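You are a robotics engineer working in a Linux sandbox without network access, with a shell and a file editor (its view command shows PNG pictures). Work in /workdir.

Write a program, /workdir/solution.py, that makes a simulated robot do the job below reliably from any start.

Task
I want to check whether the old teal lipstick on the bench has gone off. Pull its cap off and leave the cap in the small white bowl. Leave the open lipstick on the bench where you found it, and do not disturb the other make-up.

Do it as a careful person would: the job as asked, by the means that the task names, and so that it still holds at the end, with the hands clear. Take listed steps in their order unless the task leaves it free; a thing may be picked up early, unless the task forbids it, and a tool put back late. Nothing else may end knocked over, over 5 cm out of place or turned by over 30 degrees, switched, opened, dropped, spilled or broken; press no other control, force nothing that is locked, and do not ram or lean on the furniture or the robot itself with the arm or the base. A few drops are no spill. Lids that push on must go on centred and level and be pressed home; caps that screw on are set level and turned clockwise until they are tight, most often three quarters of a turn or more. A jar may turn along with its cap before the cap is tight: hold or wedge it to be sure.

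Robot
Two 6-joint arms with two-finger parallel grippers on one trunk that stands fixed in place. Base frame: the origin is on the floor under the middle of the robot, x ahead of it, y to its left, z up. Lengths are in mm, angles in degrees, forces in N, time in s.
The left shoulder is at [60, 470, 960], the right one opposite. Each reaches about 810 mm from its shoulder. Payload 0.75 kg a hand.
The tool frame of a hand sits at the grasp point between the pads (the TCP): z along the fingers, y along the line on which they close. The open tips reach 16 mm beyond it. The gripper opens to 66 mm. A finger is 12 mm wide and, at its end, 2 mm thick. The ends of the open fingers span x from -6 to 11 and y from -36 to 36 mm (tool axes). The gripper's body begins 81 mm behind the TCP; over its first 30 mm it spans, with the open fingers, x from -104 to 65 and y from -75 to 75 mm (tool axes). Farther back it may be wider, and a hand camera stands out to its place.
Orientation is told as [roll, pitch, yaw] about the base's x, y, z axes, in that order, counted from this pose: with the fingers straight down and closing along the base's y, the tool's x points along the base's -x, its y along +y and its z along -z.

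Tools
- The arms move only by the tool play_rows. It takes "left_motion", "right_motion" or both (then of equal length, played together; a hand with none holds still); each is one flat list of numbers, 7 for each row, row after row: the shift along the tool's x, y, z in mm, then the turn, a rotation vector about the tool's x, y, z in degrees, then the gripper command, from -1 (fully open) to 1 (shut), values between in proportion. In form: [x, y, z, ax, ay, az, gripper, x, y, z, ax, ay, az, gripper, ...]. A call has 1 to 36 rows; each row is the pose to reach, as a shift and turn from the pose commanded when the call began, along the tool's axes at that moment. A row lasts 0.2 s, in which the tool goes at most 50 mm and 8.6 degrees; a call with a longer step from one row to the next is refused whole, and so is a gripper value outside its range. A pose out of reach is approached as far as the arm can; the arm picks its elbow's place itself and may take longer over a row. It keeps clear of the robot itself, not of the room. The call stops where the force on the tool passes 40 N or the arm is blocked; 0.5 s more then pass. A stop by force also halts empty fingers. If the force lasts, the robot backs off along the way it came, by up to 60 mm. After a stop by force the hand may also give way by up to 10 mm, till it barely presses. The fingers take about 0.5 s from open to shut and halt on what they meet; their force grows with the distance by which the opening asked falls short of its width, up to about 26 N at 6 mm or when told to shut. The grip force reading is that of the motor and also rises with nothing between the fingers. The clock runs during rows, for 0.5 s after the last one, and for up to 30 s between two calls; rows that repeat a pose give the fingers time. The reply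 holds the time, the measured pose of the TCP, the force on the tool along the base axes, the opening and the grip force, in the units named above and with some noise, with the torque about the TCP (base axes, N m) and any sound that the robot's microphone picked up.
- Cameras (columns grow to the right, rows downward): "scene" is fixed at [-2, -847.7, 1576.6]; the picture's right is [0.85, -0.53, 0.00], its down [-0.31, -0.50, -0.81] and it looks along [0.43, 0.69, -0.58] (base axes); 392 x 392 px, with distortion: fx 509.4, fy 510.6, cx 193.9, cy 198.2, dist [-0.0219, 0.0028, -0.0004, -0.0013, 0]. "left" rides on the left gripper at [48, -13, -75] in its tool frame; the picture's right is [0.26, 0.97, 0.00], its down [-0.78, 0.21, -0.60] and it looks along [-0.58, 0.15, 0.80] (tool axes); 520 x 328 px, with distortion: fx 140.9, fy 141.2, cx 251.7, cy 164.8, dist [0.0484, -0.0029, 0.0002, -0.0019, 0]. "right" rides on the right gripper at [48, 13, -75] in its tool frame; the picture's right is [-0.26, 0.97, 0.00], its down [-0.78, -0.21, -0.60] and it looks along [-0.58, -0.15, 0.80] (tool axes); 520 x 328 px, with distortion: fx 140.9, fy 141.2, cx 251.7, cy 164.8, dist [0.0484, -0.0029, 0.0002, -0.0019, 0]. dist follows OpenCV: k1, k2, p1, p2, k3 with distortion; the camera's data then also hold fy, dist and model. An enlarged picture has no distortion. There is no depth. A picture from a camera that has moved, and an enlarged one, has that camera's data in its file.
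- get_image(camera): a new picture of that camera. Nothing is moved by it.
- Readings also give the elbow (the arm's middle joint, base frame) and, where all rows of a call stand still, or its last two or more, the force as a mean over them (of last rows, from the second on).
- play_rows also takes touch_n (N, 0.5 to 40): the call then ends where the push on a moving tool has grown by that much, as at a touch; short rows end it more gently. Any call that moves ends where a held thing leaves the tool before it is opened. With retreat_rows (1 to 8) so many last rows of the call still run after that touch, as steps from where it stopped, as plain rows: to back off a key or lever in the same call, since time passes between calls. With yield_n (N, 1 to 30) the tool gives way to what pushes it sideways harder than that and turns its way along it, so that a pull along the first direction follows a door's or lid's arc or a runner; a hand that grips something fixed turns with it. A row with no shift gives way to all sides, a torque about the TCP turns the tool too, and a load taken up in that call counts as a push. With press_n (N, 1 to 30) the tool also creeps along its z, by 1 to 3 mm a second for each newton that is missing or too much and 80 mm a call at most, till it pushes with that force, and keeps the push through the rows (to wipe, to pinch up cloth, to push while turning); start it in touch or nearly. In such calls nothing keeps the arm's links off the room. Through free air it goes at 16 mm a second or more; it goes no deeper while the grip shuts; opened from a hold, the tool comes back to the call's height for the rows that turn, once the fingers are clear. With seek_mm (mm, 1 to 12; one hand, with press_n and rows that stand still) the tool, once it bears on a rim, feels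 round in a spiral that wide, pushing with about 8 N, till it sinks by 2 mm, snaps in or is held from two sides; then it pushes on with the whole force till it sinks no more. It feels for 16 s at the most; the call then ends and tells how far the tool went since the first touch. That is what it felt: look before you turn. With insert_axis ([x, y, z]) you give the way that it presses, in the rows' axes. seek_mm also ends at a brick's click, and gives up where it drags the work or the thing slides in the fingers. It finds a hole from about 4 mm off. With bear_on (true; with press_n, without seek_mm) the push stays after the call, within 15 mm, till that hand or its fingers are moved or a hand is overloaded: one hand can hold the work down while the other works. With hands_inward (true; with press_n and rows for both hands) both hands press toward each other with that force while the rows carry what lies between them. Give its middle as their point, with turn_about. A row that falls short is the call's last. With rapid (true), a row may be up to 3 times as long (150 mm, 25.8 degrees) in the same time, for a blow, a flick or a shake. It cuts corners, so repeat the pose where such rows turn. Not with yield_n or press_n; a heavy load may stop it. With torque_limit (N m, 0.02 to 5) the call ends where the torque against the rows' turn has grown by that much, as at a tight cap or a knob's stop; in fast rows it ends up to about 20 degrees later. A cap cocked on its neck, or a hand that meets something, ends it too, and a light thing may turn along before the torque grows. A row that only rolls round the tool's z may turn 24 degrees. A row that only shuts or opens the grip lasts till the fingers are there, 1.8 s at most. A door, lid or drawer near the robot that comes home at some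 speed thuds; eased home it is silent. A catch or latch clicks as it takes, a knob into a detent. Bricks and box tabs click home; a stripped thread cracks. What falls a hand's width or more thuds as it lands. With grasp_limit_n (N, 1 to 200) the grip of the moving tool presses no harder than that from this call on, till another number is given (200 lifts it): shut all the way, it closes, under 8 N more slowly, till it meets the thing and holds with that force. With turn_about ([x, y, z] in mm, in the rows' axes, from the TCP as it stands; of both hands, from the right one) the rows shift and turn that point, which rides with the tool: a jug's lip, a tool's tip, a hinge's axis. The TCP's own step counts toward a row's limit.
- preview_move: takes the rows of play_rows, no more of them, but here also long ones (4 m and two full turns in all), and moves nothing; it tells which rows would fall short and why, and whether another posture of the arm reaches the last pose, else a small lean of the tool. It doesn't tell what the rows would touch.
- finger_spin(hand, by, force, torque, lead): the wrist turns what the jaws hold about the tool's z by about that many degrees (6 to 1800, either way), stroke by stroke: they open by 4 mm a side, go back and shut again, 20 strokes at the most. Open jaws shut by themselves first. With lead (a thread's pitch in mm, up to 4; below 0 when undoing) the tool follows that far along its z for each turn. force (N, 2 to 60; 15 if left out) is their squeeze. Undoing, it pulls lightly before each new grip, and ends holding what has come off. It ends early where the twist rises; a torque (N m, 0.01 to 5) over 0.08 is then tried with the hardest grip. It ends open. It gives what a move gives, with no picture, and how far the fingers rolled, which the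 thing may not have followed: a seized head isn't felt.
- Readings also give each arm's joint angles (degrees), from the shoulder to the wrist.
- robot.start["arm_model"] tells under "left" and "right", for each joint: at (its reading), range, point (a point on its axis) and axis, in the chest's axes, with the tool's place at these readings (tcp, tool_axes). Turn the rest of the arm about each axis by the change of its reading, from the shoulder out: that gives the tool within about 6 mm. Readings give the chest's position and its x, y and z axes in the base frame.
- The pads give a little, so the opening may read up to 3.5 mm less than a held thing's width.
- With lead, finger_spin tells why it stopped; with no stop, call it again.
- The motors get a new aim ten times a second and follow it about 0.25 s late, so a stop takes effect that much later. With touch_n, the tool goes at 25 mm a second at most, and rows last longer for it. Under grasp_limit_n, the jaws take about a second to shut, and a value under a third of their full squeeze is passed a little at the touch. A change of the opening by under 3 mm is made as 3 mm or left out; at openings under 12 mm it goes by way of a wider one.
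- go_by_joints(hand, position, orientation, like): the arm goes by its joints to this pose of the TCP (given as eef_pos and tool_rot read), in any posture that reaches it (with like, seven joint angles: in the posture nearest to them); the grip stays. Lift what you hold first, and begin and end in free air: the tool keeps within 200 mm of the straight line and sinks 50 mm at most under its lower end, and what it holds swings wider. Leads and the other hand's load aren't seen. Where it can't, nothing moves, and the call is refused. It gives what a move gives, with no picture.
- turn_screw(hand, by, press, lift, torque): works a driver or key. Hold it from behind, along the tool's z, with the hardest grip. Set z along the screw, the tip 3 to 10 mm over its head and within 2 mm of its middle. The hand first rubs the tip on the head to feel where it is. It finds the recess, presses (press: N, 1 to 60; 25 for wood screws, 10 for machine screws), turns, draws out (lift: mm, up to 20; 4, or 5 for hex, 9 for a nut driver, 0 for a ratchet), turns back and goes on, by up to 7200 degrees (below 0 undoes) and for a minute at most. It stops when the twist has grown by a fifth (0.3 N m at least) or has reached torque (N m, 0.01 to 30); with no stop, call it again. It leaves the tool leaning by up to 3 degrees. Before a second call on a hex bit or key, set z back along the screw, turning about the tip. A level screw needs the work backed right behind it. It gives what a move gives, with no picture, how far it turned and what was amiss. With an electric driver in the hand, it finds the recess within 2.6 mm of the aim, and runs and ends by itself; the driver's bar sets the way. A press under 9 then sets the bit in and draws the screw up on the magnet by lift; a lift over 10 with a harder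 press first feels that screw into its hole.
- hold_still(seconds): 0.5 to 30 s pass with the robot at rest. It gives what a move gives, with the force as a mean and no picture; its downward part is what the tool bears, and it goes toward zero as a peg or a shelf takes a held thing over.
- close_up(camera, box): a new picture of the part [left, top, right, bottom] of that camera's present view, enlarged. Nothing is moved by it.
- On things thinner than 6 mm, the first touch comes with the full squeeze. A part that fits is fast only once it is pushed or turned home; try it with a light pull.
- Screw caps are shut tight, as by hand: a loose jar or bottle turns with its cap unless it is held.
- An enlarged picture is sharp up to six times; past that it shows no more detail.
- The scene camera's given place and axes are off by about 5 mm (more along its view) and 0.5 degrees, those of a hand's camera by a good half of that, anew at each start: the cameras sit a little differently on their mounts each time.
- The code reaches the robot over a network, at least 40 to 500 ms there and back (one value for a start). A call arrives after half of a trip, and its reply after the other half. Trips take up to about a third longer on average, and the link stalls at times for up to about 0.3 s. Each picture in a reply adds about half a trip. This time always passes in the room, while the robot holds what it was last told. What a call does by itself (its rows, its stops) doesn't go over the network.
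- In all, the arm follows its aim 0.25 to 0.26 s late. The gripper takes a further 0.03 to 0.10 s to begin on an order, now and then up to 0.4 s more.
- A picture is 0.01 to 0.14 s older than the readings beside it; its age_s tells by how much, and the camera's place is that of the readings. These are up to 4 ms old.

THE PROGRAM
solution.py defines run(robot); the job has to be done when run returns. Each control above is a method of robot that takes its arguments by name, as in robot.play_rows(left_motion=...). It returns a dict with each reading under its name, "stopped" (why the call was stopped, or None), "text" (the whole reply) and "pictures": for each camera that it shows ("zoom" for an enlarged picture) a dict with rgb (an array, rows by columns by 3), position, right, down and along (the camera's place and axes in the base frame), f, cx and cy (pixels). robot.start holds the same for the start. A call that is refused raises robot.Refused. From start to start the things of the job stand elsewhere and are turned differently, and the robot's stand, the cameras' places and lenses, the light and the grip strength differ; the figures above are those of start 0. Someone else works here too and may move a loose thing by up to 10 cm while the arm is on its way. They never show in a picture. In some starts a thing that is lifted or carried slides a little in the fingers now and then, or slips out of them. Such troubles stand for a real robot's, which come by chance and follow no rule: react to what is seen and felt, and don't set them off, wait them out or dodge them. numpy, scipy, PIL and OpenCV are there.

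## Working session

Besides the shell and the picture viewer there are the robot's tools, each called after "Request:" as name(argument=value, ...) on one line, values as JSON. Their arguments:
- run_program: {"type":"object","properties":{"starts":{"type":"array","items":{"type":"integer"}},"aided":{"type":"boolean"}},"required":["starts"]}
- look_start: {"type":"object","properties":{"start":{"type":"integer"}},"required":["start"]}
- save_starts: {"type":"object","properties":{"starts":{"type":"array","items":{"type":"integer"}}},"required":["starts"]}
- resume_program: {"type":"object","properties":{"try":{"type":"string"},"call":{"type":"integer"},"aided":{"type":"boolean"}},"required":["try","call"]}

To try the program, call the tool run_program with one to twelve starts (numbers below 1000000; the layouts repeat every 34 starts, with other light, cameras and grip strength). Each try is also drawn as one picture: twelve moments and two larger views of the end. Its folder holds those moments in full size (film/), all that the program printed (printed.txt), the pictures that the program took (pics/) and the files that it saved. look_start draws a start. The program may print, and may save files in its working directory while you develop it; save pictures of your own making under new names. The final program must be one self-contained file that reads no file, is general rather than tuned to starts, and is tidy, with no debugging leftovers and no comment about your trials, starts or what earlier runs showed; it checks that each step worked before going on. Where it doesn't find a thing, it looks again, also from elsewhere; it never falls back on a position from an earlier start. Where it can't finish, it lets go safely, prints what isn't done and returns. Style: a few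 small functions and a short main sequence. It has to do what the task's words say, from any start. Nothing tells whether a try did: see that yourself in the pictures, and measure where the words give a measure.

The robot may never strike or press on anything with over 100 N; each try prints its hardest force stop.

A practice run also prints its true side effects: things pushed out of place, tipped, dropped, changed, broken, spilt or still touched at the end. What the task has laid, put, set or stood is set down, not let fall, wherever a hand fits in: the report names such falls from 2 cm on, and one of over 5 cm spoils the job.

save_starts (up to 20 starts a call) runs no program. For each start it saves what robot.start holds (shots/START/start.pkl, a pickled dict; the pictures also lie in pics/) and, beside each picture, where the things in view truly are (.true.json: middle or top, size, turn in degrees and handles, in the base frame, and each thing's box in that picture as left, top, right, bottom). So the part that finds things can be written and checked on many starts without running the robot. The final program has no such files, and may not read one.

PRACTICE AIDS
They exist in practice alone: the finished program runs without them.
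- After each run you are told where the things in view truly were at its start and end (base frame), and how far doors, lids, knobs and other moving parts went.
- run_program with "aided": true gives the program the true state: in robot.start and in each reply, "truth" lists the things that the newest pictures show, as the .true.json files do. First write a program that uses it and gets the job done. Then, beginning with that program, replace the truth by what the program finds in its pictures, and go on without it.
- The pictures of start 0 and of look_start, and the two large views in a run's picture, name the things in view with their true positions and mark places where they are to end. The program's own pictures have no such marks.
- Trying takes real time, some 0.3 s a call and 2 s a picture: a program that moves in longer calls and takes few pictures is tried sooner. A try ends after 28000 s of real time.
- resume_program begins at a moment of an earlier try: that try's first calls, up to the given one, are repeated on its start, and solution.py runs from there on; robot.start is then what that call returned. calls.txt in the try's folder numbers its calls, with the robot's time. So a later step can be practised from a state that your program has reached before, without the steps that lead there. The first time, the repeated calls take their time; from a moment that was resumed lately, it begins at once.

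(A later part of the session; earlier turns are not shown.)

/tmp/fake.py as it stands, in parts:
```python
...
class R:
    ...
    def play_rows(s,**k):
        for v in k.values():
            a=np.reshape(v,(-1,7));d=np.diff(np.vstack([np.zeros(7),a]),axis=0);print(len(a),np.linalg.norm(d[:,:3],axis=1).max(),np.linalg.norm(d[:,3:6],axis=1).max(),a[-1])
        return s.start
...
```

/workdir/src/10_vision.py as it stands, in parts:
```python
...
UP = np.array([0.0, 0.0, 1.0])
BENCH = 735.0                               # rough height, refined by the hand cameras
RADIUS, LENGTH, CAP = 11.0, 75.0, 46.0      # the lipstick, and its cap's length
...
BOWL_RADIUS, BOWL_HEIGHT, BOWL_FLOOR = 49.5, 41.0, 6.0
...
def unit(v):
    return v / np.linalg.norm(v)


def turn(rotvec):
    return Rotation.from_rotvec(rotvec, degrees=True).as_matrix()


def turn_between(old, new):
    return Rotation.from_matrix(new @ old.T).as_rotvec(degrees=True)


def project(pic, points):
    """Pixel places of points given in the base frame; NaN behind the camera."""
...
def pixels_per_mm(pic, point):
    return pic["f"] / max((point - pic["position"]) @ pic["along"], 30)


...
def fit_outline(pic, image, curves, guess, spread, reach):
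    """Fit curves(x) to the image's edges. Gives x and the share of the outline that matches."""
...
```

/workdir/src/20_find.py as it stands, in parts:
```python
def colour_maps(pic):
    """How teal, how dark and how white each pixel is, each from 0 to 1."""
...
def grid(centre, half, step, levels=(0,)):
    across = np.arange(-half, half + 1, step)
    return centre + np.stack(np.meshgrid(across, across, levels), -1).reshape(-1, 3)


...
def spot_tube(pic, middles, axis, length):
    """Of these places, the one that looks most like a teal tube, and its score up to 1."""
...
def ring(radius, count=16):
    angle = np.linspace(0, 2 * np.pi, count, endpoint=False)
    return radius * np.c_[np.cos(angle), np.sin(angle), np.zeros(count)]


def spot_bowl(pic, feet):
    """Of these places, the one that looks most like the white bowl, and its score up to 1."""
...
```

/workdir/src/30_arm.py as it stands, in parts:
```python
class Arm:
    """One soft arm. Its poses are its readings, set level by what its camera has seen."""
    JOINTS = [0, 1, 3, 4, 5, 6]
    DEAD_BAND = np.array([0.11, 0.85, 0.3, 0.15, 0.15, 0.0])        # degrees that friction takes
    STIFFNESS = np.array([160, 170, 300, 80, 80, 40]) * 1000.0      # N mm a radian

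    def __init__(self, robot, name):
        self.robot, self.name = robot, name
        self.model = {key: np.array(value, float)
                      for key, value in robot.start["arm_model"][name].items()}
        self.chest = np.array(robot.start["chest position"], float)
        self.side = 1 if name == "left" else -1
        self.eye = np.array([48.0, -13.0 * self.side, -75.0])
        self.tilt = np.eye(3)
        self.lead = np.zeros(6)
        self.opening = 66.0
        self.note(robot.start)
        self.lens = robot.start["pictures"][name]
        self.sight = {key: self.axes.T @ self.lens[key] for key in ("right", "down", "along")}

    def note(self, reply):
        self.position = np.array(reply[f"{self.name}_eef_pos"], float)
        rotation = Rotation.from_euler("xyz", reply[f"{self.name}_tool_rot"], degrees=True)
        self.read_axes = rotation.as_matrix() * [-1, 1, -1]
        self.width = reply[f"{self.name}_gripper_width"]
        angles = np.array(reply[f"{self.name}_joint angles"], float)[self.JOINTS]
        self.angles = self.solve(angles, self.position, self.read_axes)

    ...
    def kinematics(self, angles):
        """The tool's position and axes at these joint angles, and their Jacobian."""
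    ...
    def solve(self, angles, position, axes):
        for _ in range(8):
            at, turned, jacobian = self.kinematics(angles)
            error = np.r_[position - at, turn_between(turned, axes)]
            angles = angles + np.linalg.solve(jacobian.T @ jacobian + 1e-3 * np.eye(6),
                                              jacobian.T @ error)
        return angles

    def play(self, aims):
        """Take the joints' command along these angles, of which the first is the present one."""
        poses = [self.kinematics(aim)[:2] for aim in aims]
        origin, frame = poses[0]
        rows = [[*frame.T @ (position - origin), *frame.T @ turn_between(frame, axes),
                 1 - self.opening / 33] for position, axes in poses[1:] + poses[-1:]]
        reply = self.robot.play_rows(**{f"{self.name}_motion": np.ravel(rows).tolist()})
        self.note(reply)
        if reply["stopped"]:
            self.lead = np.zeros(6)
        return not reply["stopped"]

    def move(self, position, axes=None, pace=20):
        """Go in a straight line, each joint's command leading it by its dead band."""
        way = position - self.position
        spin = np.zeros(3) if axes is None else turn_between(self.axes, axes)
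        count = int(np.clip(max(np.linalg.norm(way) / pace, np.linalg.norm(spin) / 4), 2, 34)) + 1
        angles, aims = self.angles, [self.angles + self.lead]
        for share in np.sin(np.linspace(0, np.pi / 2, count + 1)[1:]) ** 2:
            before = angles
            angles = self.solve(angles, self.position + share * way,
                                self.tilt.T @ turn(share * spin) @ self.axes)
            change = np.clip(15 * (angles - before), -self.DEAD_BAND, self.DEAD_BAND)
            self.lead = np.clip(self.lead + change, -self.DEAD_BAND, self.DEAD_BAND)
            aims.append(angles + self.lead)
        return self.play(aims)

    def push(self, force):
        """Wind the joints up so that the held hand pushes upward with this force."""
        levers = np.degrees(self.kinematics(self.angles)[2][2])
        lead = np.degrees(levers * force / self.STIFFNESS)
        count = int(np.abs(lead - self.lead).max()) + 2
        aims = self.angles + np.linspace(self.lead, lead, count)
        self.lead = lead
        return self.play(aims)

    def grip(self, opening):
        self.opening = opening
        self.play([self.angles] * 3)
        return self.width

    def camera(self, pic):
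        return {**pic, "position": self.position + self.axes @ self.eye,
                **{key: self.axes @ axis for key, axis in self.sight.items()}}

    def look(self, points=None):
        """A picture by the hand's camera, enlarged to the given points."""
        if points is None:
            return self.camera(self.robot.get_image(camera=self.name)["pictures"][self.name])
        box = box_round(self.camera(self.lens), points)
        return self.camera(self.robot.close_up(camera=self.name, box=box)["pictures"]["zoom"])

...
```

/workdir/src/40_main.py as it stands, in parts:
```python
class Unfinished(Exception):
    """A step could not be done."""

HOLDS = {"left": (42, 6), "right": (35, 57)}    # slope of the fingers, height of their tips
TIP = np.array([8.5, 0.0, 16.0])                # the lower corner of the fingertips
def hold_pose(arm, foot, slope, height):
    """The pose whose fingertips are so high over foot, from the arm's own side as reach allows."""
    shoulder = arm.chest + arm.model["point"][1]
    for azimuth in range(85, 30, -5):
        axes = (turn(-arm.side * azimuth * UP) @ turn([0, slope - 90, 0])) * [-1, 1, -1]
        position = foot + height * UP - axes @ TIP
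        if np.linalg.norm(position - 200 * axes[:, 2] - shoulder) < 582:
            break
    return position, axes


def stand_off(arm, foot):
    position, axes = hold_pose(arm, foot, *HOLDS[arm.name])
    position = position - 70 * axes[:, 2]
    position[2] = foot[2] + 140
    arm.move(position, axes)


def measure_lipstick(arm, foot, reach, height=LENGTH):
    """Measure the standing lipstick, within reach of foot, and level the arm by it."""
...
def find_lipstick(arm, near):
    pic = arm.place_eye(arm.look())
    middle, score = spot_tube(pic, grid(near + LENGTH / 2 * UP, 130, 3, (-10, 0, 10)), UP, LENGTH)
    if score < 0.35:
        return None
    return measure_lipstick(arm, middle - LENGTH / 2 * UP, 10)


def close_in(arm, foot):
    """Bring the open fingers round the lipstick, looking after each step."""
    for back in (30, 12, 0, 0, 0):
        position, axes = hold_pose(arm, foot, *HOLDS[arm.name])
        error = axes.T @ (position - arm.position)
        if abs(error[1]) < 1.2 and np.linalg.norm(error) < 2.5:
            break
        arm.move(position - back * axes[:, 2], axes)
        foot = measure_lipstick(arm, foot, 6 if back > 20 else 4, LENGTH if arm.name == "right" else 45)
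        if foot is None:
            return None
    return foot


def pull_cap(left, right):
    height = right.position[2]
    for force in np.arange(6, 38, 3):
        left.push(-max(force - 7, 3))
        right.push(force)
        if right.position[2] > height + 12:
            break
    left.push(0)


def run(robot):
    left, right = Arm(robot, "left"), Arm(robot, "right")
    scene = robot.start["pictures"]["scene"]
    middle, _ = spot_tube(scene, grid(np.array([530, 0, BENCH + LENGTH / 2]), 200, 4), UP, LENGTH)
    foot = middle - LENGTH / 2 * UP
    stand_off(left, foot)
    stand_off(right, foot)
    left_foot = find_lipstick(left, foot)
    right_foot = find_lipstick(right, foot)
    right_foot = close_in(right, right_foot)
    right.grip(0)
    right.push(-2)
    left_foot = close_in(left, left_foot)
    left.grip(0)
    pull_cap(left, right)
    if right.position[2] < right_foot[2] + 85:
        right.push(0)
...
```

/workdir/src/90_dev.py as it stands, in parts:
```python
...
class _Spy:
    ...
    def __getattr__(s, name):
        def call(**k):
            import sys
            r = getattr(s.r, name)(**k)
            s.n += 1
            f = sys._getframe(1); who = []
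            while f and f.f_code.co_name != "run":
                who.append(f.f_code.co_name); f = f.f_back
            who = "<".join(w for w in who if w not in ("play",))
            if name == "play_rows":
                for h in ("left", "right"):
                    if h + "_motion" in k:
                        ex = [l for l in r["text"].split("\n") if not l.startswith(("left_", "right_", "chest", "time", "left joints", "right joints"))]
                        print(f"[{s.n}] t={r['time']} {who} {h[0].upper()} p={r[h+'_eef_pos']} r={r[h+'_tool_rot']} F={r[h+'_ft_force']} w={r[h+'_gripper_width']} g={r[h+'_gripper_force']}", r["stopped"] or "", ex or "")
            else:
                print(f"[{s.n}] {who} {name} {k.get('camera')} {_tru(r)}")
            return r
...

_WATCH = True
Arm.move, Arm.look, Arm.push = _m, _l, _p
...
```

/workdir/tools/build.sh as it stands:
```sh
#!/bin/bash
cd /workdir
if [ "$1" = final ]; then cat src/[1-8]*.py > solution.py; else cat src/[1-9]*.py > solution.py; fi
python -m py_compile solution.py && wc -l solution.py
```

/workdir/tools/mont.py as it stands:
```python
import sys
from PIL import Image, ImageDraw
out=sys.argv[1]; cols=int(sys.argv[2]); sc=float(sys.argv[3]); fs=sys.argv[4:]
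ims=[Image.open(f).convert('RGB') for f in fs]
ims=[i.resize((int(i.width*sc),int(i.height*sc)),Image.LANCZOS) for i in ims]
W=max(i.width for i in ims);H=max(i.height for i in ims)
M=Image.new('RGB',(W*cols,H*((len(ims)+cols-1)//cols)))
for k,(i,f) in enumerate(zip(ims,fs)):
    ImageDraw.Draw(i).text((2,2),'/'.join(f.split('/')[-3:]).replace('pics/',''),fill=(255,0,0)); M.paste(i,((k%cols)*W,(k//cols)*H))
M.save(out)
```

```bash
cd /workdir; python - <<'E'
s=open('src/30_arm.py').read()
s=s.replace("[0.11, 0.85, 0.3, 0.15, 0.15, 0.0]","[0.12, 1.0, 0.33, 0.15, 0.15, 0.0]")
s=s.replace("        self.lead = np.zeros(6)\n        self.opening = 66.0\n        self.note(robot.start)\n","        self.opening = 66.0\n        self.note(robot.start)\n        self.command = self.rest = self.angles\n")
s=s.replace('''        self.width = reply[f"{self.name}_gripper_width"]
''','''        self.width = reply[f"{self.name}_gripper_width"]
        self.text = reply["text"]
''')
i=s.index("    def play(self"); j=s.index("    def camera(self")
s=s[:i]+'''    def play(self, aims):
        """Take the joints' command through these angles. False if the arm was stopped."""
        origin, frame, _ = self.kinematics(self.command)
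        rows = [[*frame.T @ (position - origin), *frame.T @ turn_between(frame, axes),
                 1 - self.opening / 33]
                for position, axes, _ in map(self.kinematics, [*aims, aims[-1]])]
        reply = self.robot.play_rows(**{f"{self.name}_motion": np.ravel(rows).tolist()})
        self.note(reply)
        self.command = self.angles if reply["stopped"] else aims[-1]
        return not reply["stopped"]

    def move(self, position, axes=None, pace=20):
        """Go in a straight line, each joint's command leading it by its dead band."""
        way = position - self.position
        spin = np.zeros(3) if axes is None else turn_between(self.axes, axes)
        count = int(np.clip(max(np.linalg.norm(way) / pace, np.linalg.norm(spin) / 4), 2, 33)) + 1
        angles, aims, band = self.angles, [], self.DEAD_BAND
        lead = np.clip(self.command - angles, -band, band)
        self.command = angles + lead
        for share in np.sin(np.linspace(0, np.pi / 2, count + 1)[1:]) ** 2:
            before = angles
            angles = self.solve(angles, self.position + share * way,
                                self.tilt.T @ turn(share * spin) @ self.axes)
            lead = np.clip(lead + np.clip(15 * (angles - before), -band, band), -band, band)
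            aims.append(angles + lead)
        arrived = self.play(aims)
        self.rest = self.angles
        self.command = self.angles + lead * arrived
        return arrived

    def nudge(self, shift):
        """Shift the fingertips a little across their length by the wrist alone."""
        axes = turn(np.degrees(np.cross(self.axes[:, 2], shift) / self.WRIST)) @ self.axes
        self.move(self.position + self.WRIST * (axes - self.axes)[:, 2], axes)

    def push(self, force):
        """Wind the joints up so that the hand, held where it last came to rest, pushes upward."""
        levers = np.degrees(self.kinematics(self.rest)[2][2])
        aim = self.rest + np.degrees(levers * force / self.STIFFNESS)
        count = int(np.abs(aim - self.command).max() / 1.5) + 1
        return self.play(np.linspace(self.command, aim, count + 1)[1:])

    def grip(self, opening):
        self.opening = opening
        self.play([self.command])

    def holds(self):
        return 2 * RADIUS - 5 < self.width < 2 * RADIUS + 3

'''+s[j:]
s=s.replace("    JOINTS = [0, 1, 3, 4, 5, 6]\n","    JOINTS = [0, 1, 3, 4, 5, 6]\n    WRIST = 199.7                                                   # from the wrist to the TCP\n")
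open('src/30_arm.py','w').write(s)
s=open('src/40_main.py').read()
s=s.replace('"right": (35, 57)','"right": (34, 57)').replace("position - 200 * axes","position - arm.WRIST * axes")
i=s.index("def close_in")
s=s[:i]+'''def close_in(arm, foot):
    """Bring the open fingers round the lipstick, looking after each step."""
    for back in (30, 12, 0, None, None):
        position, axes = hold_pose(arm, foot, *HOLDS[arm.name])
        error = axes.T @ (position - arm.position)
        if back is not None or abs(error[2]) > 3.5:
            arm.move(position - (back or 0) * axes[:, 2], axes)
        elif abs(error[1]) > 1.2 or abs(error[0]) > 2:
            arm.nudge(position - arm.position)
        else:
            break
        foot = measure_lipstick(arm, foot, 6 if back == 30 else 4, LENGTH if arm.name == "right" else 45)
        if foot is None:
            return None
    print("    final", axes.T @ (hold_pose(arm, foot, *HOLDS[arm.name])[0] - arm.position))
    return foot


def pull_cap(left, right):
    seated, axes, level = right.position, right.axes, left.position[2]
    for force in np.arange(7, 38, 2.5):
        left.push(-max(force - 7, 3))
        right.push(force)
        if "pop" in right.text or right.position[2] - seated[2] > left.position[2] - level + 8:
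            break
    else:
        raise Unfinished("the cap did not come off")
    left.push(-3)
    for _ in range(2):
        if right.position[2] < seated[2] + 50:
            right.move(seated + 57 * UP, axes, pace=6)


def run(robot):
    left, right = Arm(robot, "left"), Arm(robot, "right")
    scene = robot.start["pictures"]["scene"]
    middle, _ = spot_tube(scene, grid(np.array([530, 0, BENCH + LENGTH / 2]), 200, 4), UP, LENGTH)
    foot = middle - LENGTH / 2 * UP
    bowl, _ = spot_bowl(scene, grid(foot, 360, 4))
    print("scene", foot, bowl, _)
    stand_off(left, foot)
    stand_off(right, foot)
    left_foot = find_lipstick(left, foot)
    right_foot = find_lipstick(right, foot)
    right_foot = close_in(right, right_foot)
    right.grip(0)
    right.push(-2)
    left_foot = close_in(left, left_foot)
    left.grip(0)
    pull_cap(left, right)
    bowl = bowl + right_foot - foot
    print("bowl", bowl)
    position, axes = hold_pose(right, bowl, 34, 34)
    ahead = unit(axes[:, 2] * [1, 1, 0])
    right.move(right.position - 35 * unit(right.axes[:, 2] * [1, 1, 0]))
    right.move(position + 78 * UP - 45 * ahead, axes)
    right.look(); right.look(grid(bowl, 70, 140, (0, 50)))
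    right.move(position + 55 * UP, axes)
    right.look(); right.look(grid(bowl, 70, 140, (0, 50)))
    right.move(position, axes, pace=10)
    right.look()
    right.grip(40)
    right.move(position + 70 * UP - 45 * ahead, axes, pace=10)
    right.look()
    left.push(0)
    left.grip(50)
    stand_off(left, left_foot)
    left.look()
'''
open('src/40_main.py','w').write(s)
s=open('src/90_dev.py').read()
s=s.replace("_WATCH = True","_WATCH = False").replace('if w not in ("play",)','if w not in ("play", "_m", "_l", "_p")')
open('src/90_dev.py','w').write(s)
E
tools/build.sh
cat > tools/show.sh <<'E'
#!/bin/bash
# compact log of a run
sed -e 's/ F=\[/ F[/; s/, /,/g; s/measure_lipstick/ml/; s/close_up //; s/get_image //' runs/$1*/printed.txt | cut -c1-${2:-190}
E
chmod +x tools/show.sh
```

```text
532 solution.py
```

Request:
run_program(starts=[8,4], aided=true)

```text
start 8: the program ran to its end; ended at 54 s after 45 calls; force stops 0; side effects: none; picture: runs/013_start8/film.png
truly, at the start (base frame, mm): lipstick middle [530.0, -7.0, 749.0], turned -45.0 degrees; small bowl middle [588.0, -141.0, 756.0], turned 47.0 degrees; lipstick middle [523.0, 184.0, 745.0], turned -7.0 degrees; lipstick middle [523.0, 129.0, 744.0], turned -111.0 degrees; lipstick cap middle [530.0, -7.0, 787.0], turned -45.0 degrees; lipstick cap middle [527.0, 221.0, 745.0], turned -7.0 degrees; lipstick cap middle [558.0, 115.0, 744.0], turned -111.0 degrees; lipstick middle [568.0, 289.0, 745.0], turned -78.0 degrees; left bench drawer middle [334.0, 217.0, 631.0], slid to 0.0 (shut 0.0, open 320.0); lip cream tube middle [481.0, 399.0, 745.0], turned -123.0 degrees; lip cream tube cap middle [525.0, 370.0, 745.0], turned -123.0 degrees; lipstick middle [624.0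, 69.0, 745.0], turned -64.0 degrees; lipstick cap middle [605.0, 296.0, 745.0], turned -78.0 degrees; lipstick cap middle [658.0, 86.0, 745.0], turned -64.0 degrees
truly, at the end (base frame, mm): lipstick middle [531.0, -6.0, 749.0], turned -45.0 degrees; small bowl middle [589.0, -141.0, 756.0], turned 45.0 degrees; lipstick cap middle [590.0, -149.0, 765.0], turned -47.0 degrees; party pink lipstick sleeve middle [531.0, -6.0, 784.0], turned to -0.0 degrees (shut 0.0, open 300.0); lipstick cap middle [558.0, 115.0, 744.0], turned -111.0 degrees; lipstick middle [523.0, 129.0, 744.0], turned -111.0 degrees; lipstick middle [624.0, 69.0, 745.0], turned -64.0 degrees; lipstick middle [523.0, 184.0, 745.0], turned -7.0 degrees; lipstick cap middle [658.0, 86.0, 745.0], turned -64.0 degrees; lipstick cap middle [527.0, 221.0, 745.0], turned -7.0 degrees; lip gloss middle [757.0, -45.0, 743.0], turned -72.0 degrees; liquid lipstick middle [814.0, -145.0, 743.0], turned -21.0 degrees; lipstick cap middle [751.0, 85.0, 745.0], turned -173.0 degrees; lipstick middle [747.0, 122.0, 745.0], turned -173.0 degrees; lipstick middle [568.0, 289.0, 745.0], turned -78.0 degrees; liquid lipstick cap middle [823.0, -124.0, 743.0], turned -21.0 degrees
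truly, parts that move: left bench drawer slides from 0 (shut) to 320 (open) mm: 0 at the start, 0 to 0 on the way, 0 at the end; party pink lipstick sleeve turns from 0 (shut) to 300 (open) degrees: -0 at the start, -0 to -0 on the way, -0 at the end
 -45.1, -84.9] F=[7.6, -4.3, 1.8] w=20.9 g=33.3  
    push -3
[29] t=36.7 move<pull_cap R p=[545.0, -18.6, 884.9] r=[9.9, -58.2, 77.0] F=[17.6, 8.6, -5.9] w=21.4 g=32.2  
    err [1.3 0.2 7.5] [ 0.6 -0.4  0.3] tilt [-2.7 -5.1 -0. ]
bowl [ 603.3 -153.1  748.2]
[30] t=38.2 move R p=[541.2, -54.0, 884.1] r=[10.0, -58.5, 76.7] F=[20.0, 11.6, -6.5] w=21.4 g=33.5  
    err [-0.9 -0.5 -0.8]  tilt [-2.7 -5.1 -0. ]
[31] t=40.8 move R p=[597.8, -205.4, 880.6] r=[10.3, -58.4, 76.5] F=[-21.5, -2.5, 3.3] w=21.1 g=33.2  
    err [-0.9  1.   4.4] [0.6 0.1 0.2] tilt [-2.7 -5.1 -0. ]
[32] look get_image right lipstick[531, -6, 749] t1 z[735, 764] bowl[588, -141, 756] t0 z[735, 776] cap[587, -193, 846] t2 z[822, 870]
[33] look close_up right lipstick[531, -6, 749] t1 z[735, 764] bowl[588, -141, 756] t0 z[735, 776] cap[587, -193, 846] t2 z[823, 870]
[34] t=42.6 move R p=[603.5, -161.0, 854.1] r=[9.6, -57.6, 76.9] F=[-20.7, -6.8, 4.5] w=21.1 g=32.9  
    err [0.9 0.6 0.9] [-0.3 -0.1 -0.1] tilt [-2.7 -5.1 -0. ]
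[35] look get_image right lipstick[531, -6, 749] t1 z[735, 764] bowl[588, -141, 756] t0 z[735, 776] cap[593, -149, 820] t1 z[796, 843]
[36] look close_up right lipstick[531, -6, 749] t1 z[735, 764] bowl[588, -141, 756] t0 z[735, 776] cap[593, -149, 820] t1 z[796, 843]
[37] t=45.0 move R p=[602.3, -161.4, 799.5] r=[10.2, -57.7, 76.6] F=[-19.4, -5.3, 8.0] w=21.1 g=33.3  
    err [-0.3  0.2  1.3] [-0.1  0.2  0.1] tilt [-2.7 -5.1 -0. ]
[38] look get_image right lipstick[531, -6, 749] t1 z[735, 764] bowl[588, -141, 756] t0 z[735, 776] cap[590, -149, 765] t2 z[742, 789]
[39] t=46.4 grip R p=[602.8, -161.9, 798.1] r=[10.3, -58.0, 76.4] F=[-14.5, -2.9, 6.8] w=40.3 g=0.1  
[40] t=49.0 move R p=[597.8, -207.8, 863.0] r=[11.0, -58.0, 75.6] F=[22.0, 4.7, -8.4] w=40.3 g=0.1  
    err [-0.9 -1.4 -5.2] [ 0.3  0.5 -0.2] tilt [-2.7 -5.1 -0. ]
[41] look get_image right lipstick[531, -6, 749] t1 z[735, 764] bowl[589, -141, 756] t0 z[735, 776] cap[590, -149, 765] t0 z[742, 788]
[42] t=50.2 push L p=[527.1, -2.1, 757.4] r=[0.7, -45.0, -85.4] F=[10.7, -7.6, -1.3] w=20.6 g=32.8  
    push 0
[43] t=51.4 grip L p=[526.2, -1.6, 757.0] r=[0.2, -44.8, -85.0] F=[-10.0, 6.8, 1.4] w=49.7 g=0.0  
[44] t=53.7 move<stand_off L p=[520.4, 50.5, 866.5] r=[-0.3, -44.8, -84.9] F=[16.2, -11.1, -7.7] w=49.7 g=0.1  
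    err [-1.   0.2 -7. ] [-0.1  0.4 -0.2] tilt [-3.2 -0.  -0. ]
[45] look get_image left lipstick[531, -6, 749] t0 z[735, 763] bowl[589, -141, 756] t0 z[735, 776] cap[590, -149, 765] t0 z[742, 788]

start 4: the program ran to its end; ended at 62 s after 49 calls; force stops 0; side effects: none; picture: runs/013_start4/film.png
truly, at the start (base frame, mm): lipstick middle [566.0, 28.0, 749.0], turned -45.0 degrees; small bowl middle [709.0, -144.0, 756.0], turned 42.0 degrees; lipstick middle [558.0, 219.0, 745.0], turned -7.0 degrees; lipstick middle [558.0, 164.0, 744.0], turned -111.0 degrees; lipstick cap middle [566.0, 28.0, 787.0], turned -45.0 degrees; lipstick cap middle [562.0, 257.0, 745.0], turned -7.0 degrees; lipstick cap middle [593.0, 150.0, 744.0], turned -111.0 degrees; lipstick middle [603.0, 324.0, 745.0], turned -78.0 degrees; left bench drawer middle [369.0, 253.0, 631.0], slid to 0.0 (shut 0.0, open 320.0); lip cream tube middle [516.0, 435.0, 745.0], turned -123.0 degrees; lip cream tube cap middle [561.0, 406.0, 745.0], turned -123.0 degrees; lipstick middle [659.0, 104.0, 745.0], turned -64.0 degrees; lipstick cap middle [640.0, 332.0, 745.0], turned -78.0 degrees; lipstick cap middle [693.0, 121.0, 745.0], turned -64.0 degrees; lip colour pan middle [463.0, 534.0, 741.0], turned -51.0 degrees
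truly, at the end (base frame, mm): lipstick middle [568.0, 28.0, 749.0], turned -45.0 degrees; small bowl middle [707.0, -143.0, 756.0], turned 47.0 degrees; lipstick cap middle [707.0, -143.0, 765.0], turned -65.0 degrees; party pink lipstick tip middle [568.0, 29.0, 791.0], slid to -0.0 (shut 0.0, open 15.0); party pink lipstick sleeve middle [568.0, 28.0, 784.0], turned to -0.0 degrees (shut 0.0, open 300.0); lipstick cap middle [593.0, 150.0, 744.0], turned -111.0 degrees; lipstick middle [558.0, 164.0, 744.0], turned -111.0 degrees; lipstick middle [659.0, 104.0, 745.0], turned -64.0 degrees; lipstick middle [558.0, 219.0, 745.0], turned -7.0 degrees; lipstick cap middle [693.0, 121.0, 745.0], turned -64.0 degrees; liquid lipstick middle [850.0, -110.0, 743.0], turned -21.0 degrees; lipstick cap middle [562.0, 257.0, 745.0], turned -7.0 degrees; lip gloss middle [793.0, -10.0, 743.0], turned -72.0 degrees; liquid lipstick cap middle [858.0, -89.0, 743.0], turned -21.0 degrees; right bench drawer middle [818.0, -196.0, 631.0], slid to 0.0 (shut 0.0, open 320.0); lipstick cap middle [787.0, 120.0, 745.0], turned -173.0 degrees
truly, parts that move: left bench drawer slides from 0 (shut) to 320 (open) mm: 0 at the start, 0 to 0 on the way, 0 at the end; right bench drawer slides from 0 (shut) to 320 (open) mm: 0 at the start, 0 to 0 on the way, 0 at the end; party pink lipstick sleeve turns from 0 (shut) to 300 (open) degrees: 0 at the start, 0 to 0 on the way, -0 at the end; party pink lipstick tip slides from 0 (shut) to 15 (open) mm: -0 at the start, -0 to -0 on the way, -0 at the end
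=[1.5, -47.1, -85.4] F=[-16.7, 10.9, 5.9] w=20.8 g=32.7  
    push -3
[33] t=43.0 move<pull_cap R p=[557.3, 32.5, 874.2] r=[-7.7, -53.6, 85.7] F=[3.8, 3.1, -9.1] w=20.8 g=32.0  
    err [ 1.2  2.4 16.5] [ 1.2 -1.3 -0.2] tilt [4.8 2.3 0. ]
bowl [ 701.1 -129.6  726.6]
[34] t=44.5 move R p=[551.6, -2.3, 875.1] r=[-7.7, -53.8, 85.7] F=[23.5, 16.0, -7.2] w=20.8 g=31.9  
    err [ 1.3 -0.5  0.9]  tilt [4.8 2.3 0. ]
[35] t=47.6 move R p=[669.9, -171.0, 864.8] r=[-7.4, -54.0, 61.1] F=[-12.3, -3.0, 3.9] w=20.8 g=31.8  
    err [-0.5  2.4 10.2] [ 0.8 -0.3  0. ] tilt [4.8 2.3 0. ]
[36] look get_image right lipstick[568, 29, 749] t1 z[735, 764] bowl[709, -144, 756] t0 z[735, 776] cap[680, -180, 847] t1 z[824, 870]
[37] look close_up right lipstick[568, 29, 749] t1 z[735, 764] bowl[709, -144, 756] t0 z[735, 776] cap[680, -180, 847] t1 z[824, 870]
[38] t=49.6 move R p=[697.0, -138.0, 830.2] r=[-8.1, -53.1, 61.5] F=[-24.1, -8.4, 6.0] w=20.8 g=31.6  
    err [ 0.8 -1.5 -1.4] [-0.2 -0.2 -0.1] tilt [4.8 2.3 0. ]
[39] look get_image right lipstick[568, 29, 749] t1 z[735, 764] bowl[709, -144, 756] t0 z[735, 776] cap[707, -146, 813] t1 z[790, 836]
[40] look close_up right lipstick[568, 29, 749] t1 z[735, 764] bowl[709, -144, 756] t0 z[735, 776] cap[707, -146, 813] t1 z[790, 836]
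[41] t=52.2 move R p=[697.8, -134.9, 782.9] r=[-7.6, -53.8, 60.6] F=[-22.7, -7.9, 10.9] w=20.8 g=31.8  
    err [1.6 1.6 6.3] [ 0.6 -0.2 -0.6] tilt [4.8 2.3 0. ]
[42] look get_image right lipstick[567, 29, 749] t1 z[735, 764] bowl[709, -144, 756] t0 z[735, 776] cap[708, -144, 765] t1 z[742, 789]
[43] t=53.7 grip R p=[697.0, -135.3, 780.2] r=[-7.7, -53.4, 60.9] F=[-11.2, -5.1, 6.8] w=40.0 g=0.0  
[44] t=56.4 move R p=[668.1, -173.8, 834.2] r=[-6.4, -52.6, 60.3] F=[20.1, 7.5, -10.4] w=40.0 g=0.1  
    err [ -2.3  -0.4 -12.4] [-0.1  0.9  0.2] tilt [4.8 2.3 0. ]
[45] look get_image right lipstick[567, 29, 749] t1 z[735, 764] bowl[707, -143, 756] t0 z[735, 776] cap[707, -143, 765] t0 z[742, 788]
[46] t=57.8 push L p=[567.8, 36.7, 759.1] r=[1.7, -47.1, -85.9] F=[15.1, -7.4, -2.2] w=20.8 g=32.0  
    push 0
[47] t=59.0 grip L p=[566.4, 36.9, 757.1] r=[1.5, -47.2, -85.9] F=[11.1, -6.8, -3.3] w=49.7 g=0.1  
[48] t=61.3 move<stand_off L p=[559.7, 85.8, 871.4] r=[1.7, -46.7, -86.4] F=[21.2, -11.3, -7.3] w=49.7 g=0.1  
    err [-1.7 -2.4 -5.4] [ 0.4  0.2 -0.2] tilt [-1.   1.3 -0. ]
[49] look get_image left lipstick[568, 28, 749] t0 z[735, 763] bowl[707, -143, 756] t0 z[735, 776] cap[707, -143, 765] t0 z[742, 788]
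```

```bash
cd /workdir; tools/show.sh 013_start4 | sed -n 1,62p; python tools/mont.py view/a.png 4 1 $(ls runs/013_start8/pics/*.png | tail -7) runs/013_start8/pics/000_scene.png $(ls runs/013_start4/pics/*.png | tail -7)
```

```text
START lipstick[566,28,749] t0 z[735,763] bowl[709,-144,756] t0 z[735,776] cap[566,28,787] t0 z[764,810]
scene [570.  28. 735.] [ 714. -140.  735.] 0.9998568
[1] t=5.7 move<stand_off L p=[563.0,85.6,869.9] r=[-1.3,-47.8,-84.1] F[-21.0,8.6,2.2] w=65.9 g=0.2  
    err [-1.9 -0.4 -5.1] [ 0.1  0.9 -0.1] tilt [0. 0. 0.]
[2] t=11.4 move<stand_off R p=[558.3,-35.8,870.4] r=[1.2,-56.0,79.1] F[-8.3,-3.3,3.8] w=65.9 g=0.0  
    err [-0.1  1.7 -4.6] [0.1 0.7 0.1] tilt [0. 0. 0.]
[3] look<find_lipstick left lipstick[566,28,749] t0 z[735,763] bowl[709,-144,756] t0 z[735,776] cap[566,28,787] t0 z[764,810]
    fit1 [-0.8 -0.1  1.4] d=[-0.8 -0.1  1.4] match 1.00
[4] look<ml<find_lipstick left lipstick[566,28,749] t0 z[735,763] bowl[709,-144,756] t0 z[735,776] cap[566,28,787] t0 z[764,810]
    fit2 [569.4  26.5 734.    1.6   0.9] d=[ 3.4  2.5 -1.   1.6  0.9] match 0.91
[5] look<find_lipstick right lipstick[566,28,749] t0 z[735,763] bowl[709,-144,756] t0 z[735,776] cap[566,28,787] t0 z[764,810]
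    fit3 [ 0.5 -0.5  5. ] d=[ 0.5 -0.5  5. ] match 0.81
[6] look<ml<find_lipstick right lipstick[566,28,749] t0 z[735,763] bowl[709,-144,756] t0 z[735,776] cap[566,28,787] t0 z[764,810]
    fit4 [556.5  30.1 721.4  -3.2   3.7] d=[ 2.5 -5.9 -3.6 -3.2  3.7] match 0.88
[7] t=14.4 move<close_in R p=[545.1,6.6,814.7] r=[-5.4,-51.9,84.5] F[-17.8,-13.7,5.9] w=65.9 g=0.1  
    err [ 0.9 -1.1 -1.8] [-0.4 -0.1  0.1] tilt [4.1 2.5 0. ]
[8] look<ml<close_in right lipstick[566,28,749] t0 z[735,763] bowl[709,-144,756] t0 z[735,776] cap[566,28,787] t0 z[764,810]
    fit5 [553.6  38.9 728.1   0.2   0. ] d=[ 3.6 -1.7  1.4  0.2  0. ] match 0.99
[9] t=16.3 move<close_in R p=[551.0,19.5,807.6] r=[-5.3,-51.9,84.1] F[-20.0,-15.0,6.8] w=65.9 g=0.0  
    err [ 0.2 -1.2 -0.3] [-0.4 -0.2 -0.2] tilt [4.1 2.3 0. ]
[10] look<ml<close_in right lipstick[566,28,749] t0 z[735,763] bowl[709,-144,756] t0 z[735,776] cap[566,28,787] t0 z[764,810]
    fit6 [555.3  37.6 727.8  -0.    0. ] d=[ 1.4 -1.3 -0.4 -0.   0. ] match 0.96
[11] t=18.1 move<close_in R p=[552.0,29.8,801.0] r=[-4.7,-52.5,84.0] F[-21.5,-15.3,6.4] w=65.9 g=0.1  
    err [-1.8  0.6  0.2] [0.3 0.1 0.2] tilt [4.1 2.4 0. ]
[12] look<ml<close_in right lipstick[566,28,749] t0 z[735,763] bowl[709,-144,756] t0 z[735,776] cap[566,28,787] t0 z[764,810]
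    fit7 [556.3  38.1 726.5   0.    0.3] d=[ 1.   0.4 -1.3  0.   0.3] match 0.97
[13] t=20.0 move<nudge<close_in R p=[556.4,29.7,800.8] r=[-5.7,-52.3,84.1] F[-6.1,-4.8,5.4] w=65.9 g=0.1  
    err [1.7 0.8 0.4] [-0.  -0.1 -0.1] tilt [4.5 2.3 0. ]
[14] look<ml<close_in right lipstick[566,28,749] t0 z[735,763] bowl[709,-144,756] t0 z[735,776] cap[566,28,787] t0 z[764,810]
    fit8 [557.   38.1 726.6  -0.1   0.3] d=[ 0.7 -0.4  0.  -0.1  0.3] match 0.98
    final [0.9 0.9 0.8]
[15] t=21.8 grip R p=[556.2,30.1,800.7] r=[-5.7,-52.3,84.1] F[-15.3,-11.0,6.5] w=20.8 g=31.8  
[16] t=22.9 push R p=[556.1,30.1,800.7] r=[-5.7,-52.3,84.1] F[1.3,1.4,2.0] w=20.8 g=32.2  
    push -2
[17] t=24.8 move<close_in L p=[563.6,52.5,778.5] r=[2.3,-46.9,-86.5] F[-19.4,12.4,7.1] w=65.9 g=0.1  
    err [ 0.3 -0.1  0.5] [0.2 0.1 0.2] tilt [-1.   1.5  0. ]
[18] look<ml<close_in left lipstick[566,28,749] t0 z[735,764] bowl[709,-144,756] t0 z[735,776] cap[566,28,787] t0 z[764,810]
    fit9 [566.6  29.9 736.9  -0.2  -0. ] d=[ 0.8  5.7  2.1 -0.2 -0. ] match 0.96
[19] t=26.7 move<close_in L p=[566.9,45.4,766.8] r=[2.9,-47.3,-87.4] F[-23.4,12.4,8.1] w=65.9 g=0.0  
    err [ 1.5  0.4 -1.2] [-0.1 -0.6 -0.3] tilt [-1.   1.3 -0. ]
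[20] look<ml<close_in left lipstick[566,28,749] t0 z[735,764] bowl[709,-144,756] t0 z[735,776] cap[566,28,787] t0 z[764,810]
    fit10 [566.6  30.3 736.4  -0.   -0. ] d=[-0.2  0.4 -0.5 -0.  -0. ] match 0.97
[21] t=28.5 move<close_in L p=[565.8,36.8,759.3] r=[1.9,-47.3,-86.6] F[-23.3,13.7,7.6] w=65.9 g=0.0  
    err [-0.2  0.3 -0.1] [-0.2  0.1 -0.2] tilt [-1.   1.3 -0. ]
[22] look<ml<close_in left lipstick[566,28,749] t0 z[735,764] bowl[709,-144,756] t0 z[735,776] cap[566,28,787] t0 z[764,810]
    fit11 [566.5  30.2 736.8  -0.   -0. ] d=[-0.1 -0.1  0.4 -0.  -0. ] match 0.93
    final [-0.7  0.1 -0. ]
[23] t=30.3 grip L p=[565.9,36.8,759.2] r=[1.9,-47.2,-86.6] F[-20.7,12.6,7.5] w=20.8 g=32.4  
[24] t=31.4 push<pull_cap L p=[565.9,36.8,759.2] r=[1.9,-47.1,-86.6] F[-22.8,14.0,7.7] w=20.8 g=31.9  
    push -3
[25] t=32.6 push<pull_cap R p=[556.2,30.1,800.6] r=[-5.6,-52.7,83.9] F[15.4,10.1,-10.7] w=20.8 g=32.1  
    push 7.0
[26] t=33.8 push<pull_cap L p=[566.5,36.6,759.6] r=[1.9,-47.2,-86.6] F[-7.2,4.3,5.4] w=20.8 g=32.1  
    push -3
[27] t=34.9 push<pull_cap R p=[556.5,30.0,801.0] r=[-5.5,-52.7,83.7] F[12.0,6.4,-12.4] w=20.8 g=32.2  
    push 9.5
[28] t=36.0 push<pull_cap L p=[566.6,36.3,759.8] r=[1.7,-47.2,-86.2] F[2.5,-0.4,5.4] w=20.8 g=31.9  
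    push -5.0
[29] t=37.1 push<pull_cap R p=[556.6,29.9,801.0] r=[-5.4,-52.6,83.6] F[15.2,9.4,-15.9] w=20.8 g=31.4  
    push 12.0
[30] t=38.1 push<pull_cap L p=[567.6,37.4,758.6] r=[1.7,-47.1,-85.8] F[4.6,-1.8,6.8] w=20.8 g=32.0  ['heard: pop']
    push -7.5
```

View /workdir/view/a.png

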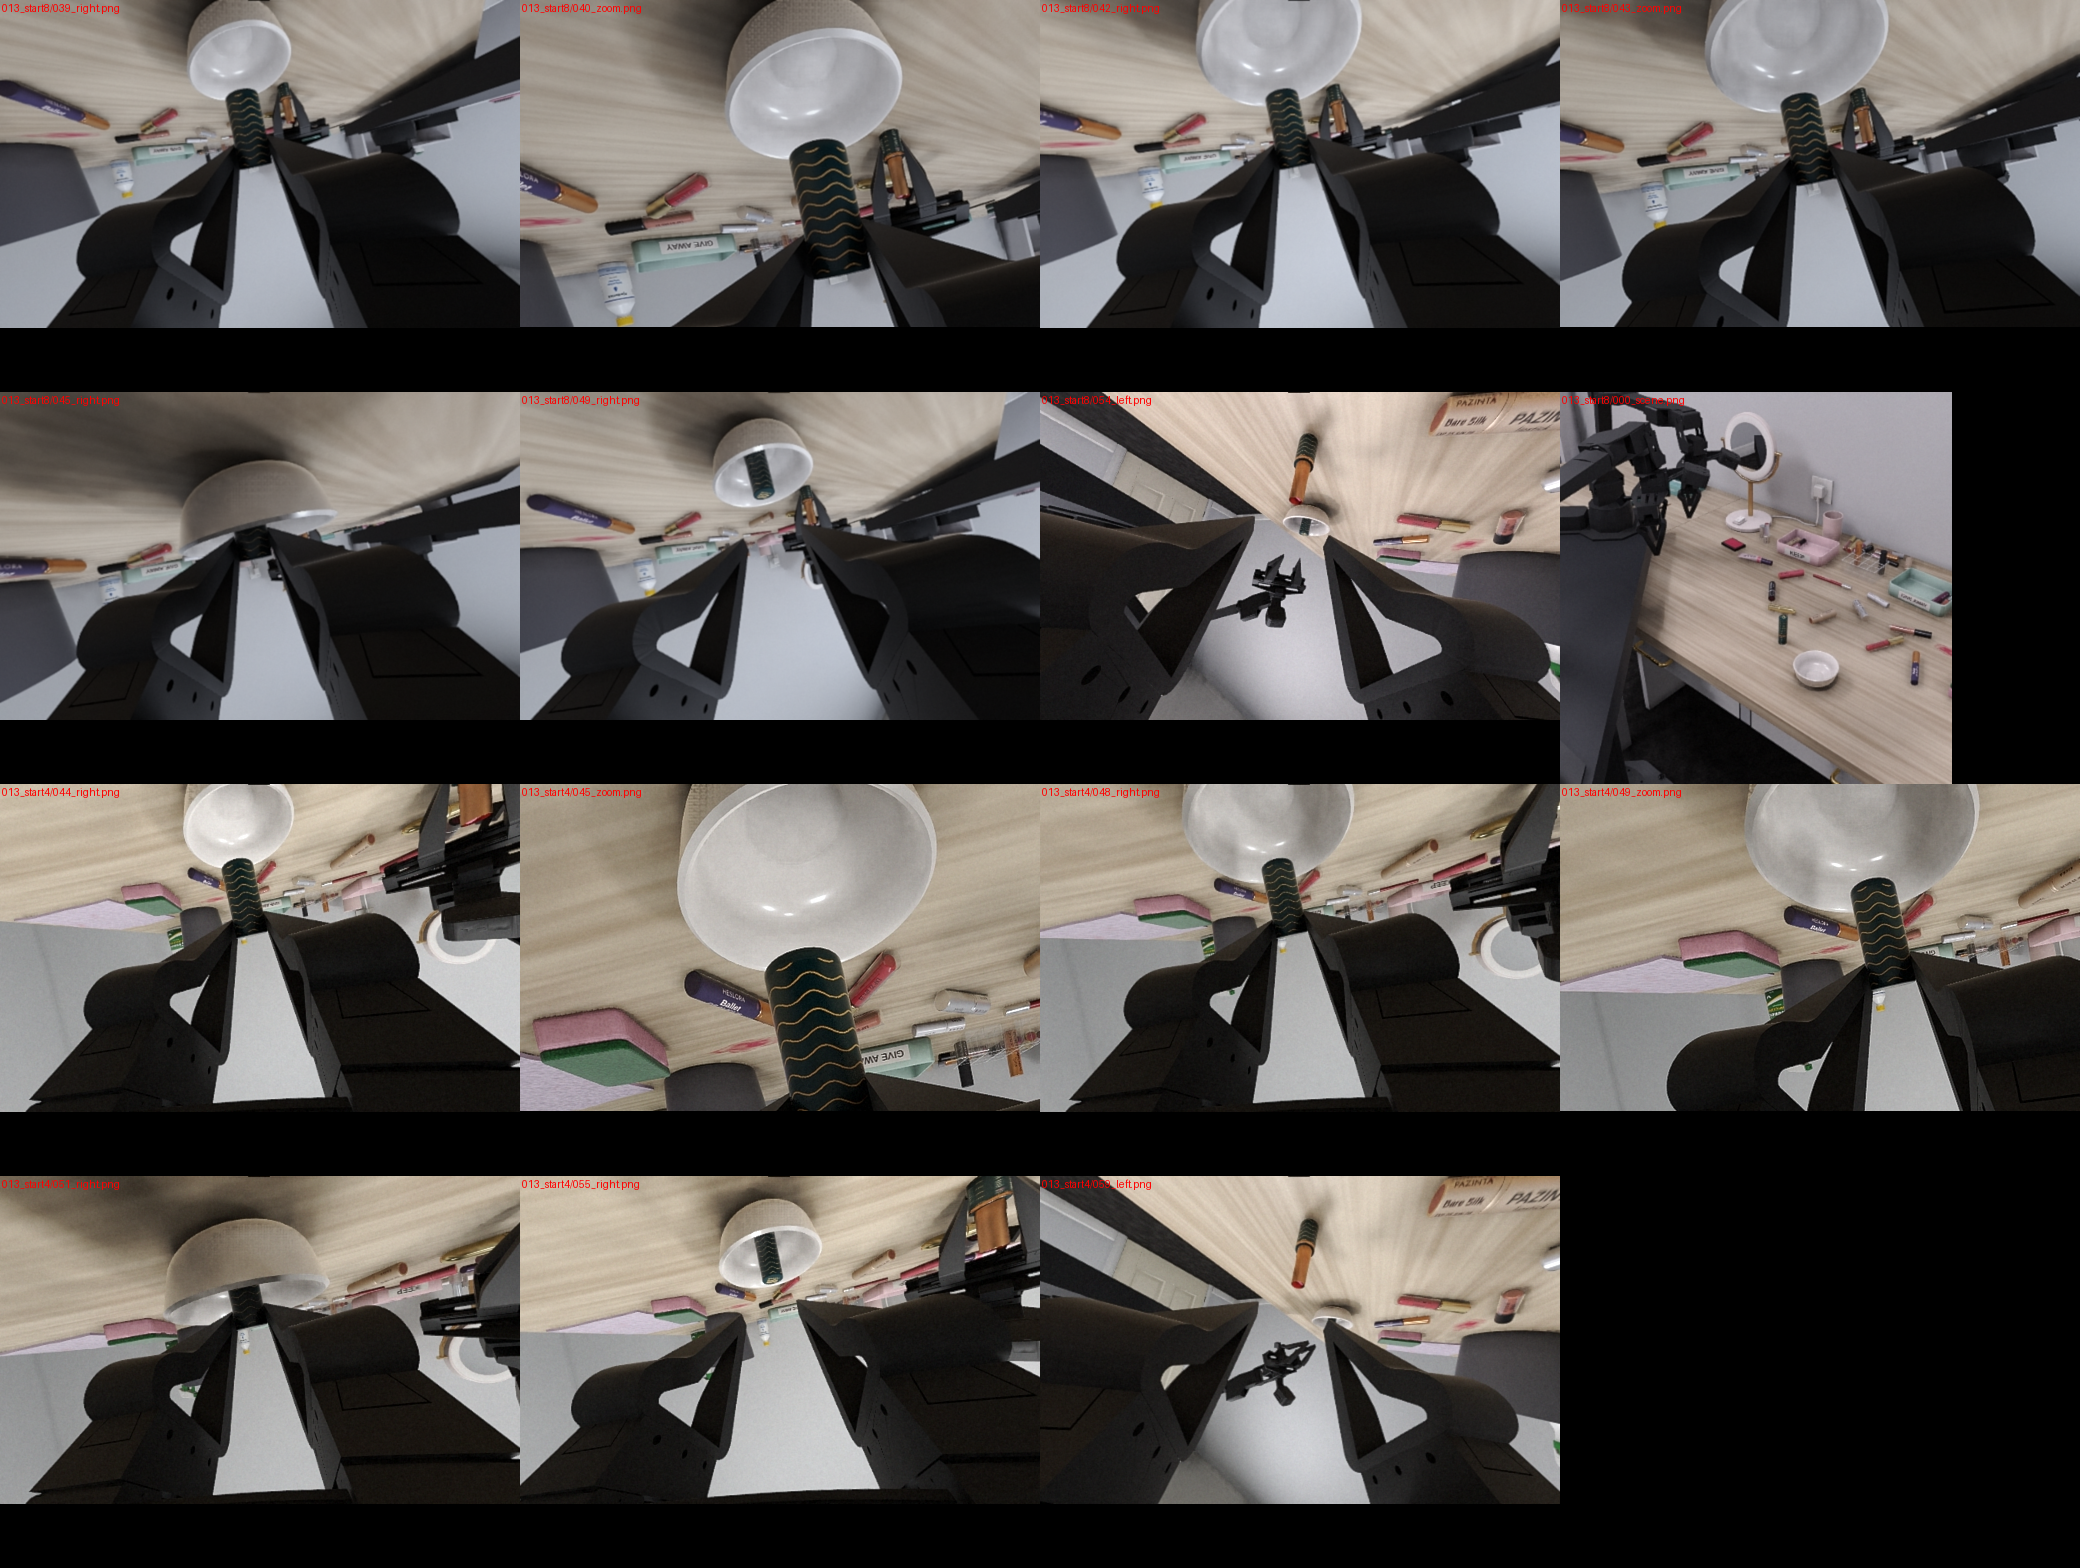

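```bash
cd /workdir; cat >> src/20_find.py <<'E'


def fit_bowl(pic, foot):
    """The bowl's foot by its rim, where white gives way to the warm colours round it."""
    rgb = np.log(cv2.GaussianBlur(pic["rgb"].astype(np.float32), (0, 0), 1) + 30)
    rim = ring(BOWL_RADIUS, 72) + BOWL_HEIGHT * UP
    return fit_outline(pic, 200 * (rgb[..., 0] - rgb[..., 2]), lambda x: [x + rim], foot,
                       [10, 10, 5], 10 * pixels_per_mm(pic, foot))
E
cat > tools/testbowl.py <<'E'
import sys,pickle,time; sys.path.insert(0,'tools')
exec(open('src/10_vision.py').read()+open('src/20_find.py').read())
np.set_printoptions(precision=1,suppress=True,linewidth=160)
tiles=[]
for run,B in(('013_start8',[601.3,-145,748.2]),('013_start4',[702,-129.6,730])):
  log=pickle.load(open(f'runs/{run}/log.pkl','rb'));B=np.array(B)
  for k in(-7,-6,-5,-2):
    c=log[k]['pic']
    b,q=spot_bowl(c,grid(B,150,4,(-10,0,10)))
    x,m=fit_bowl(c,b)
    print(run,k,b-B,'%.2f'%q,x-B,'%.2f'%m)
    v=c['rgb'].copy()
    for u in np.nan_to_num(project(c,x+ring(BOWL_RADIUS,72)+41*UP)): cv2.circle(v,(int(round(u[0])),int(round(u[1]))),0,(255,0,0),-1)
    rgb=np.log(cv2.GaussianBlur(c["rgb"].astype(np.float32),(0,0),1)+30)
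    w=np.dstack([np.clip(60+600*(rgb[...,0]-rgb[...,2]),0,255)]*3).astype('u1')
    tiles.append(np.vstack([v[:230],w[:230],(np.dstack(colour_maps(c))*255).astype('u1')[:230]]))
cv2.imwrite('view/a.png',np.vstack([np.hstack(tiles[:4]),np.hstack(tiles[4:])])[...,::-1])
E
python tools/testbowl.py
```

```text
013_start8 -7 [  6. -10.  10.] 0.89 [ 2.7 -7.6  5.9] 0.78
013_start8 -6 [6. 6. 0.] 0.90 [ 2.7 -3.6  1.6] 0.53
013_start8 -5 [2. 6. 0.] 0.68 [-0.6 -4.5  0.4] 0.46
013_start8 -2 [ -6. -10.  10.] 0.55 [ 3.7 -6.4  2.6] 0.61
013_start4 -7 [-2.  6.  0.] 0.81 [-7.3  0.5 -0.3] 0.74
013_start4 -6 [  6.  14. -10.] 0.81 [-6.8  1.4 -1.1] 0.53
013_start4 -5 [-2. -2.  0.] 0.52 [-2.7 -2.7 -1.8] 0.67
013_start4 -2 [-30. -10.  10.] 0.53 [-12.6  -0.3   1.8] 0.74
```

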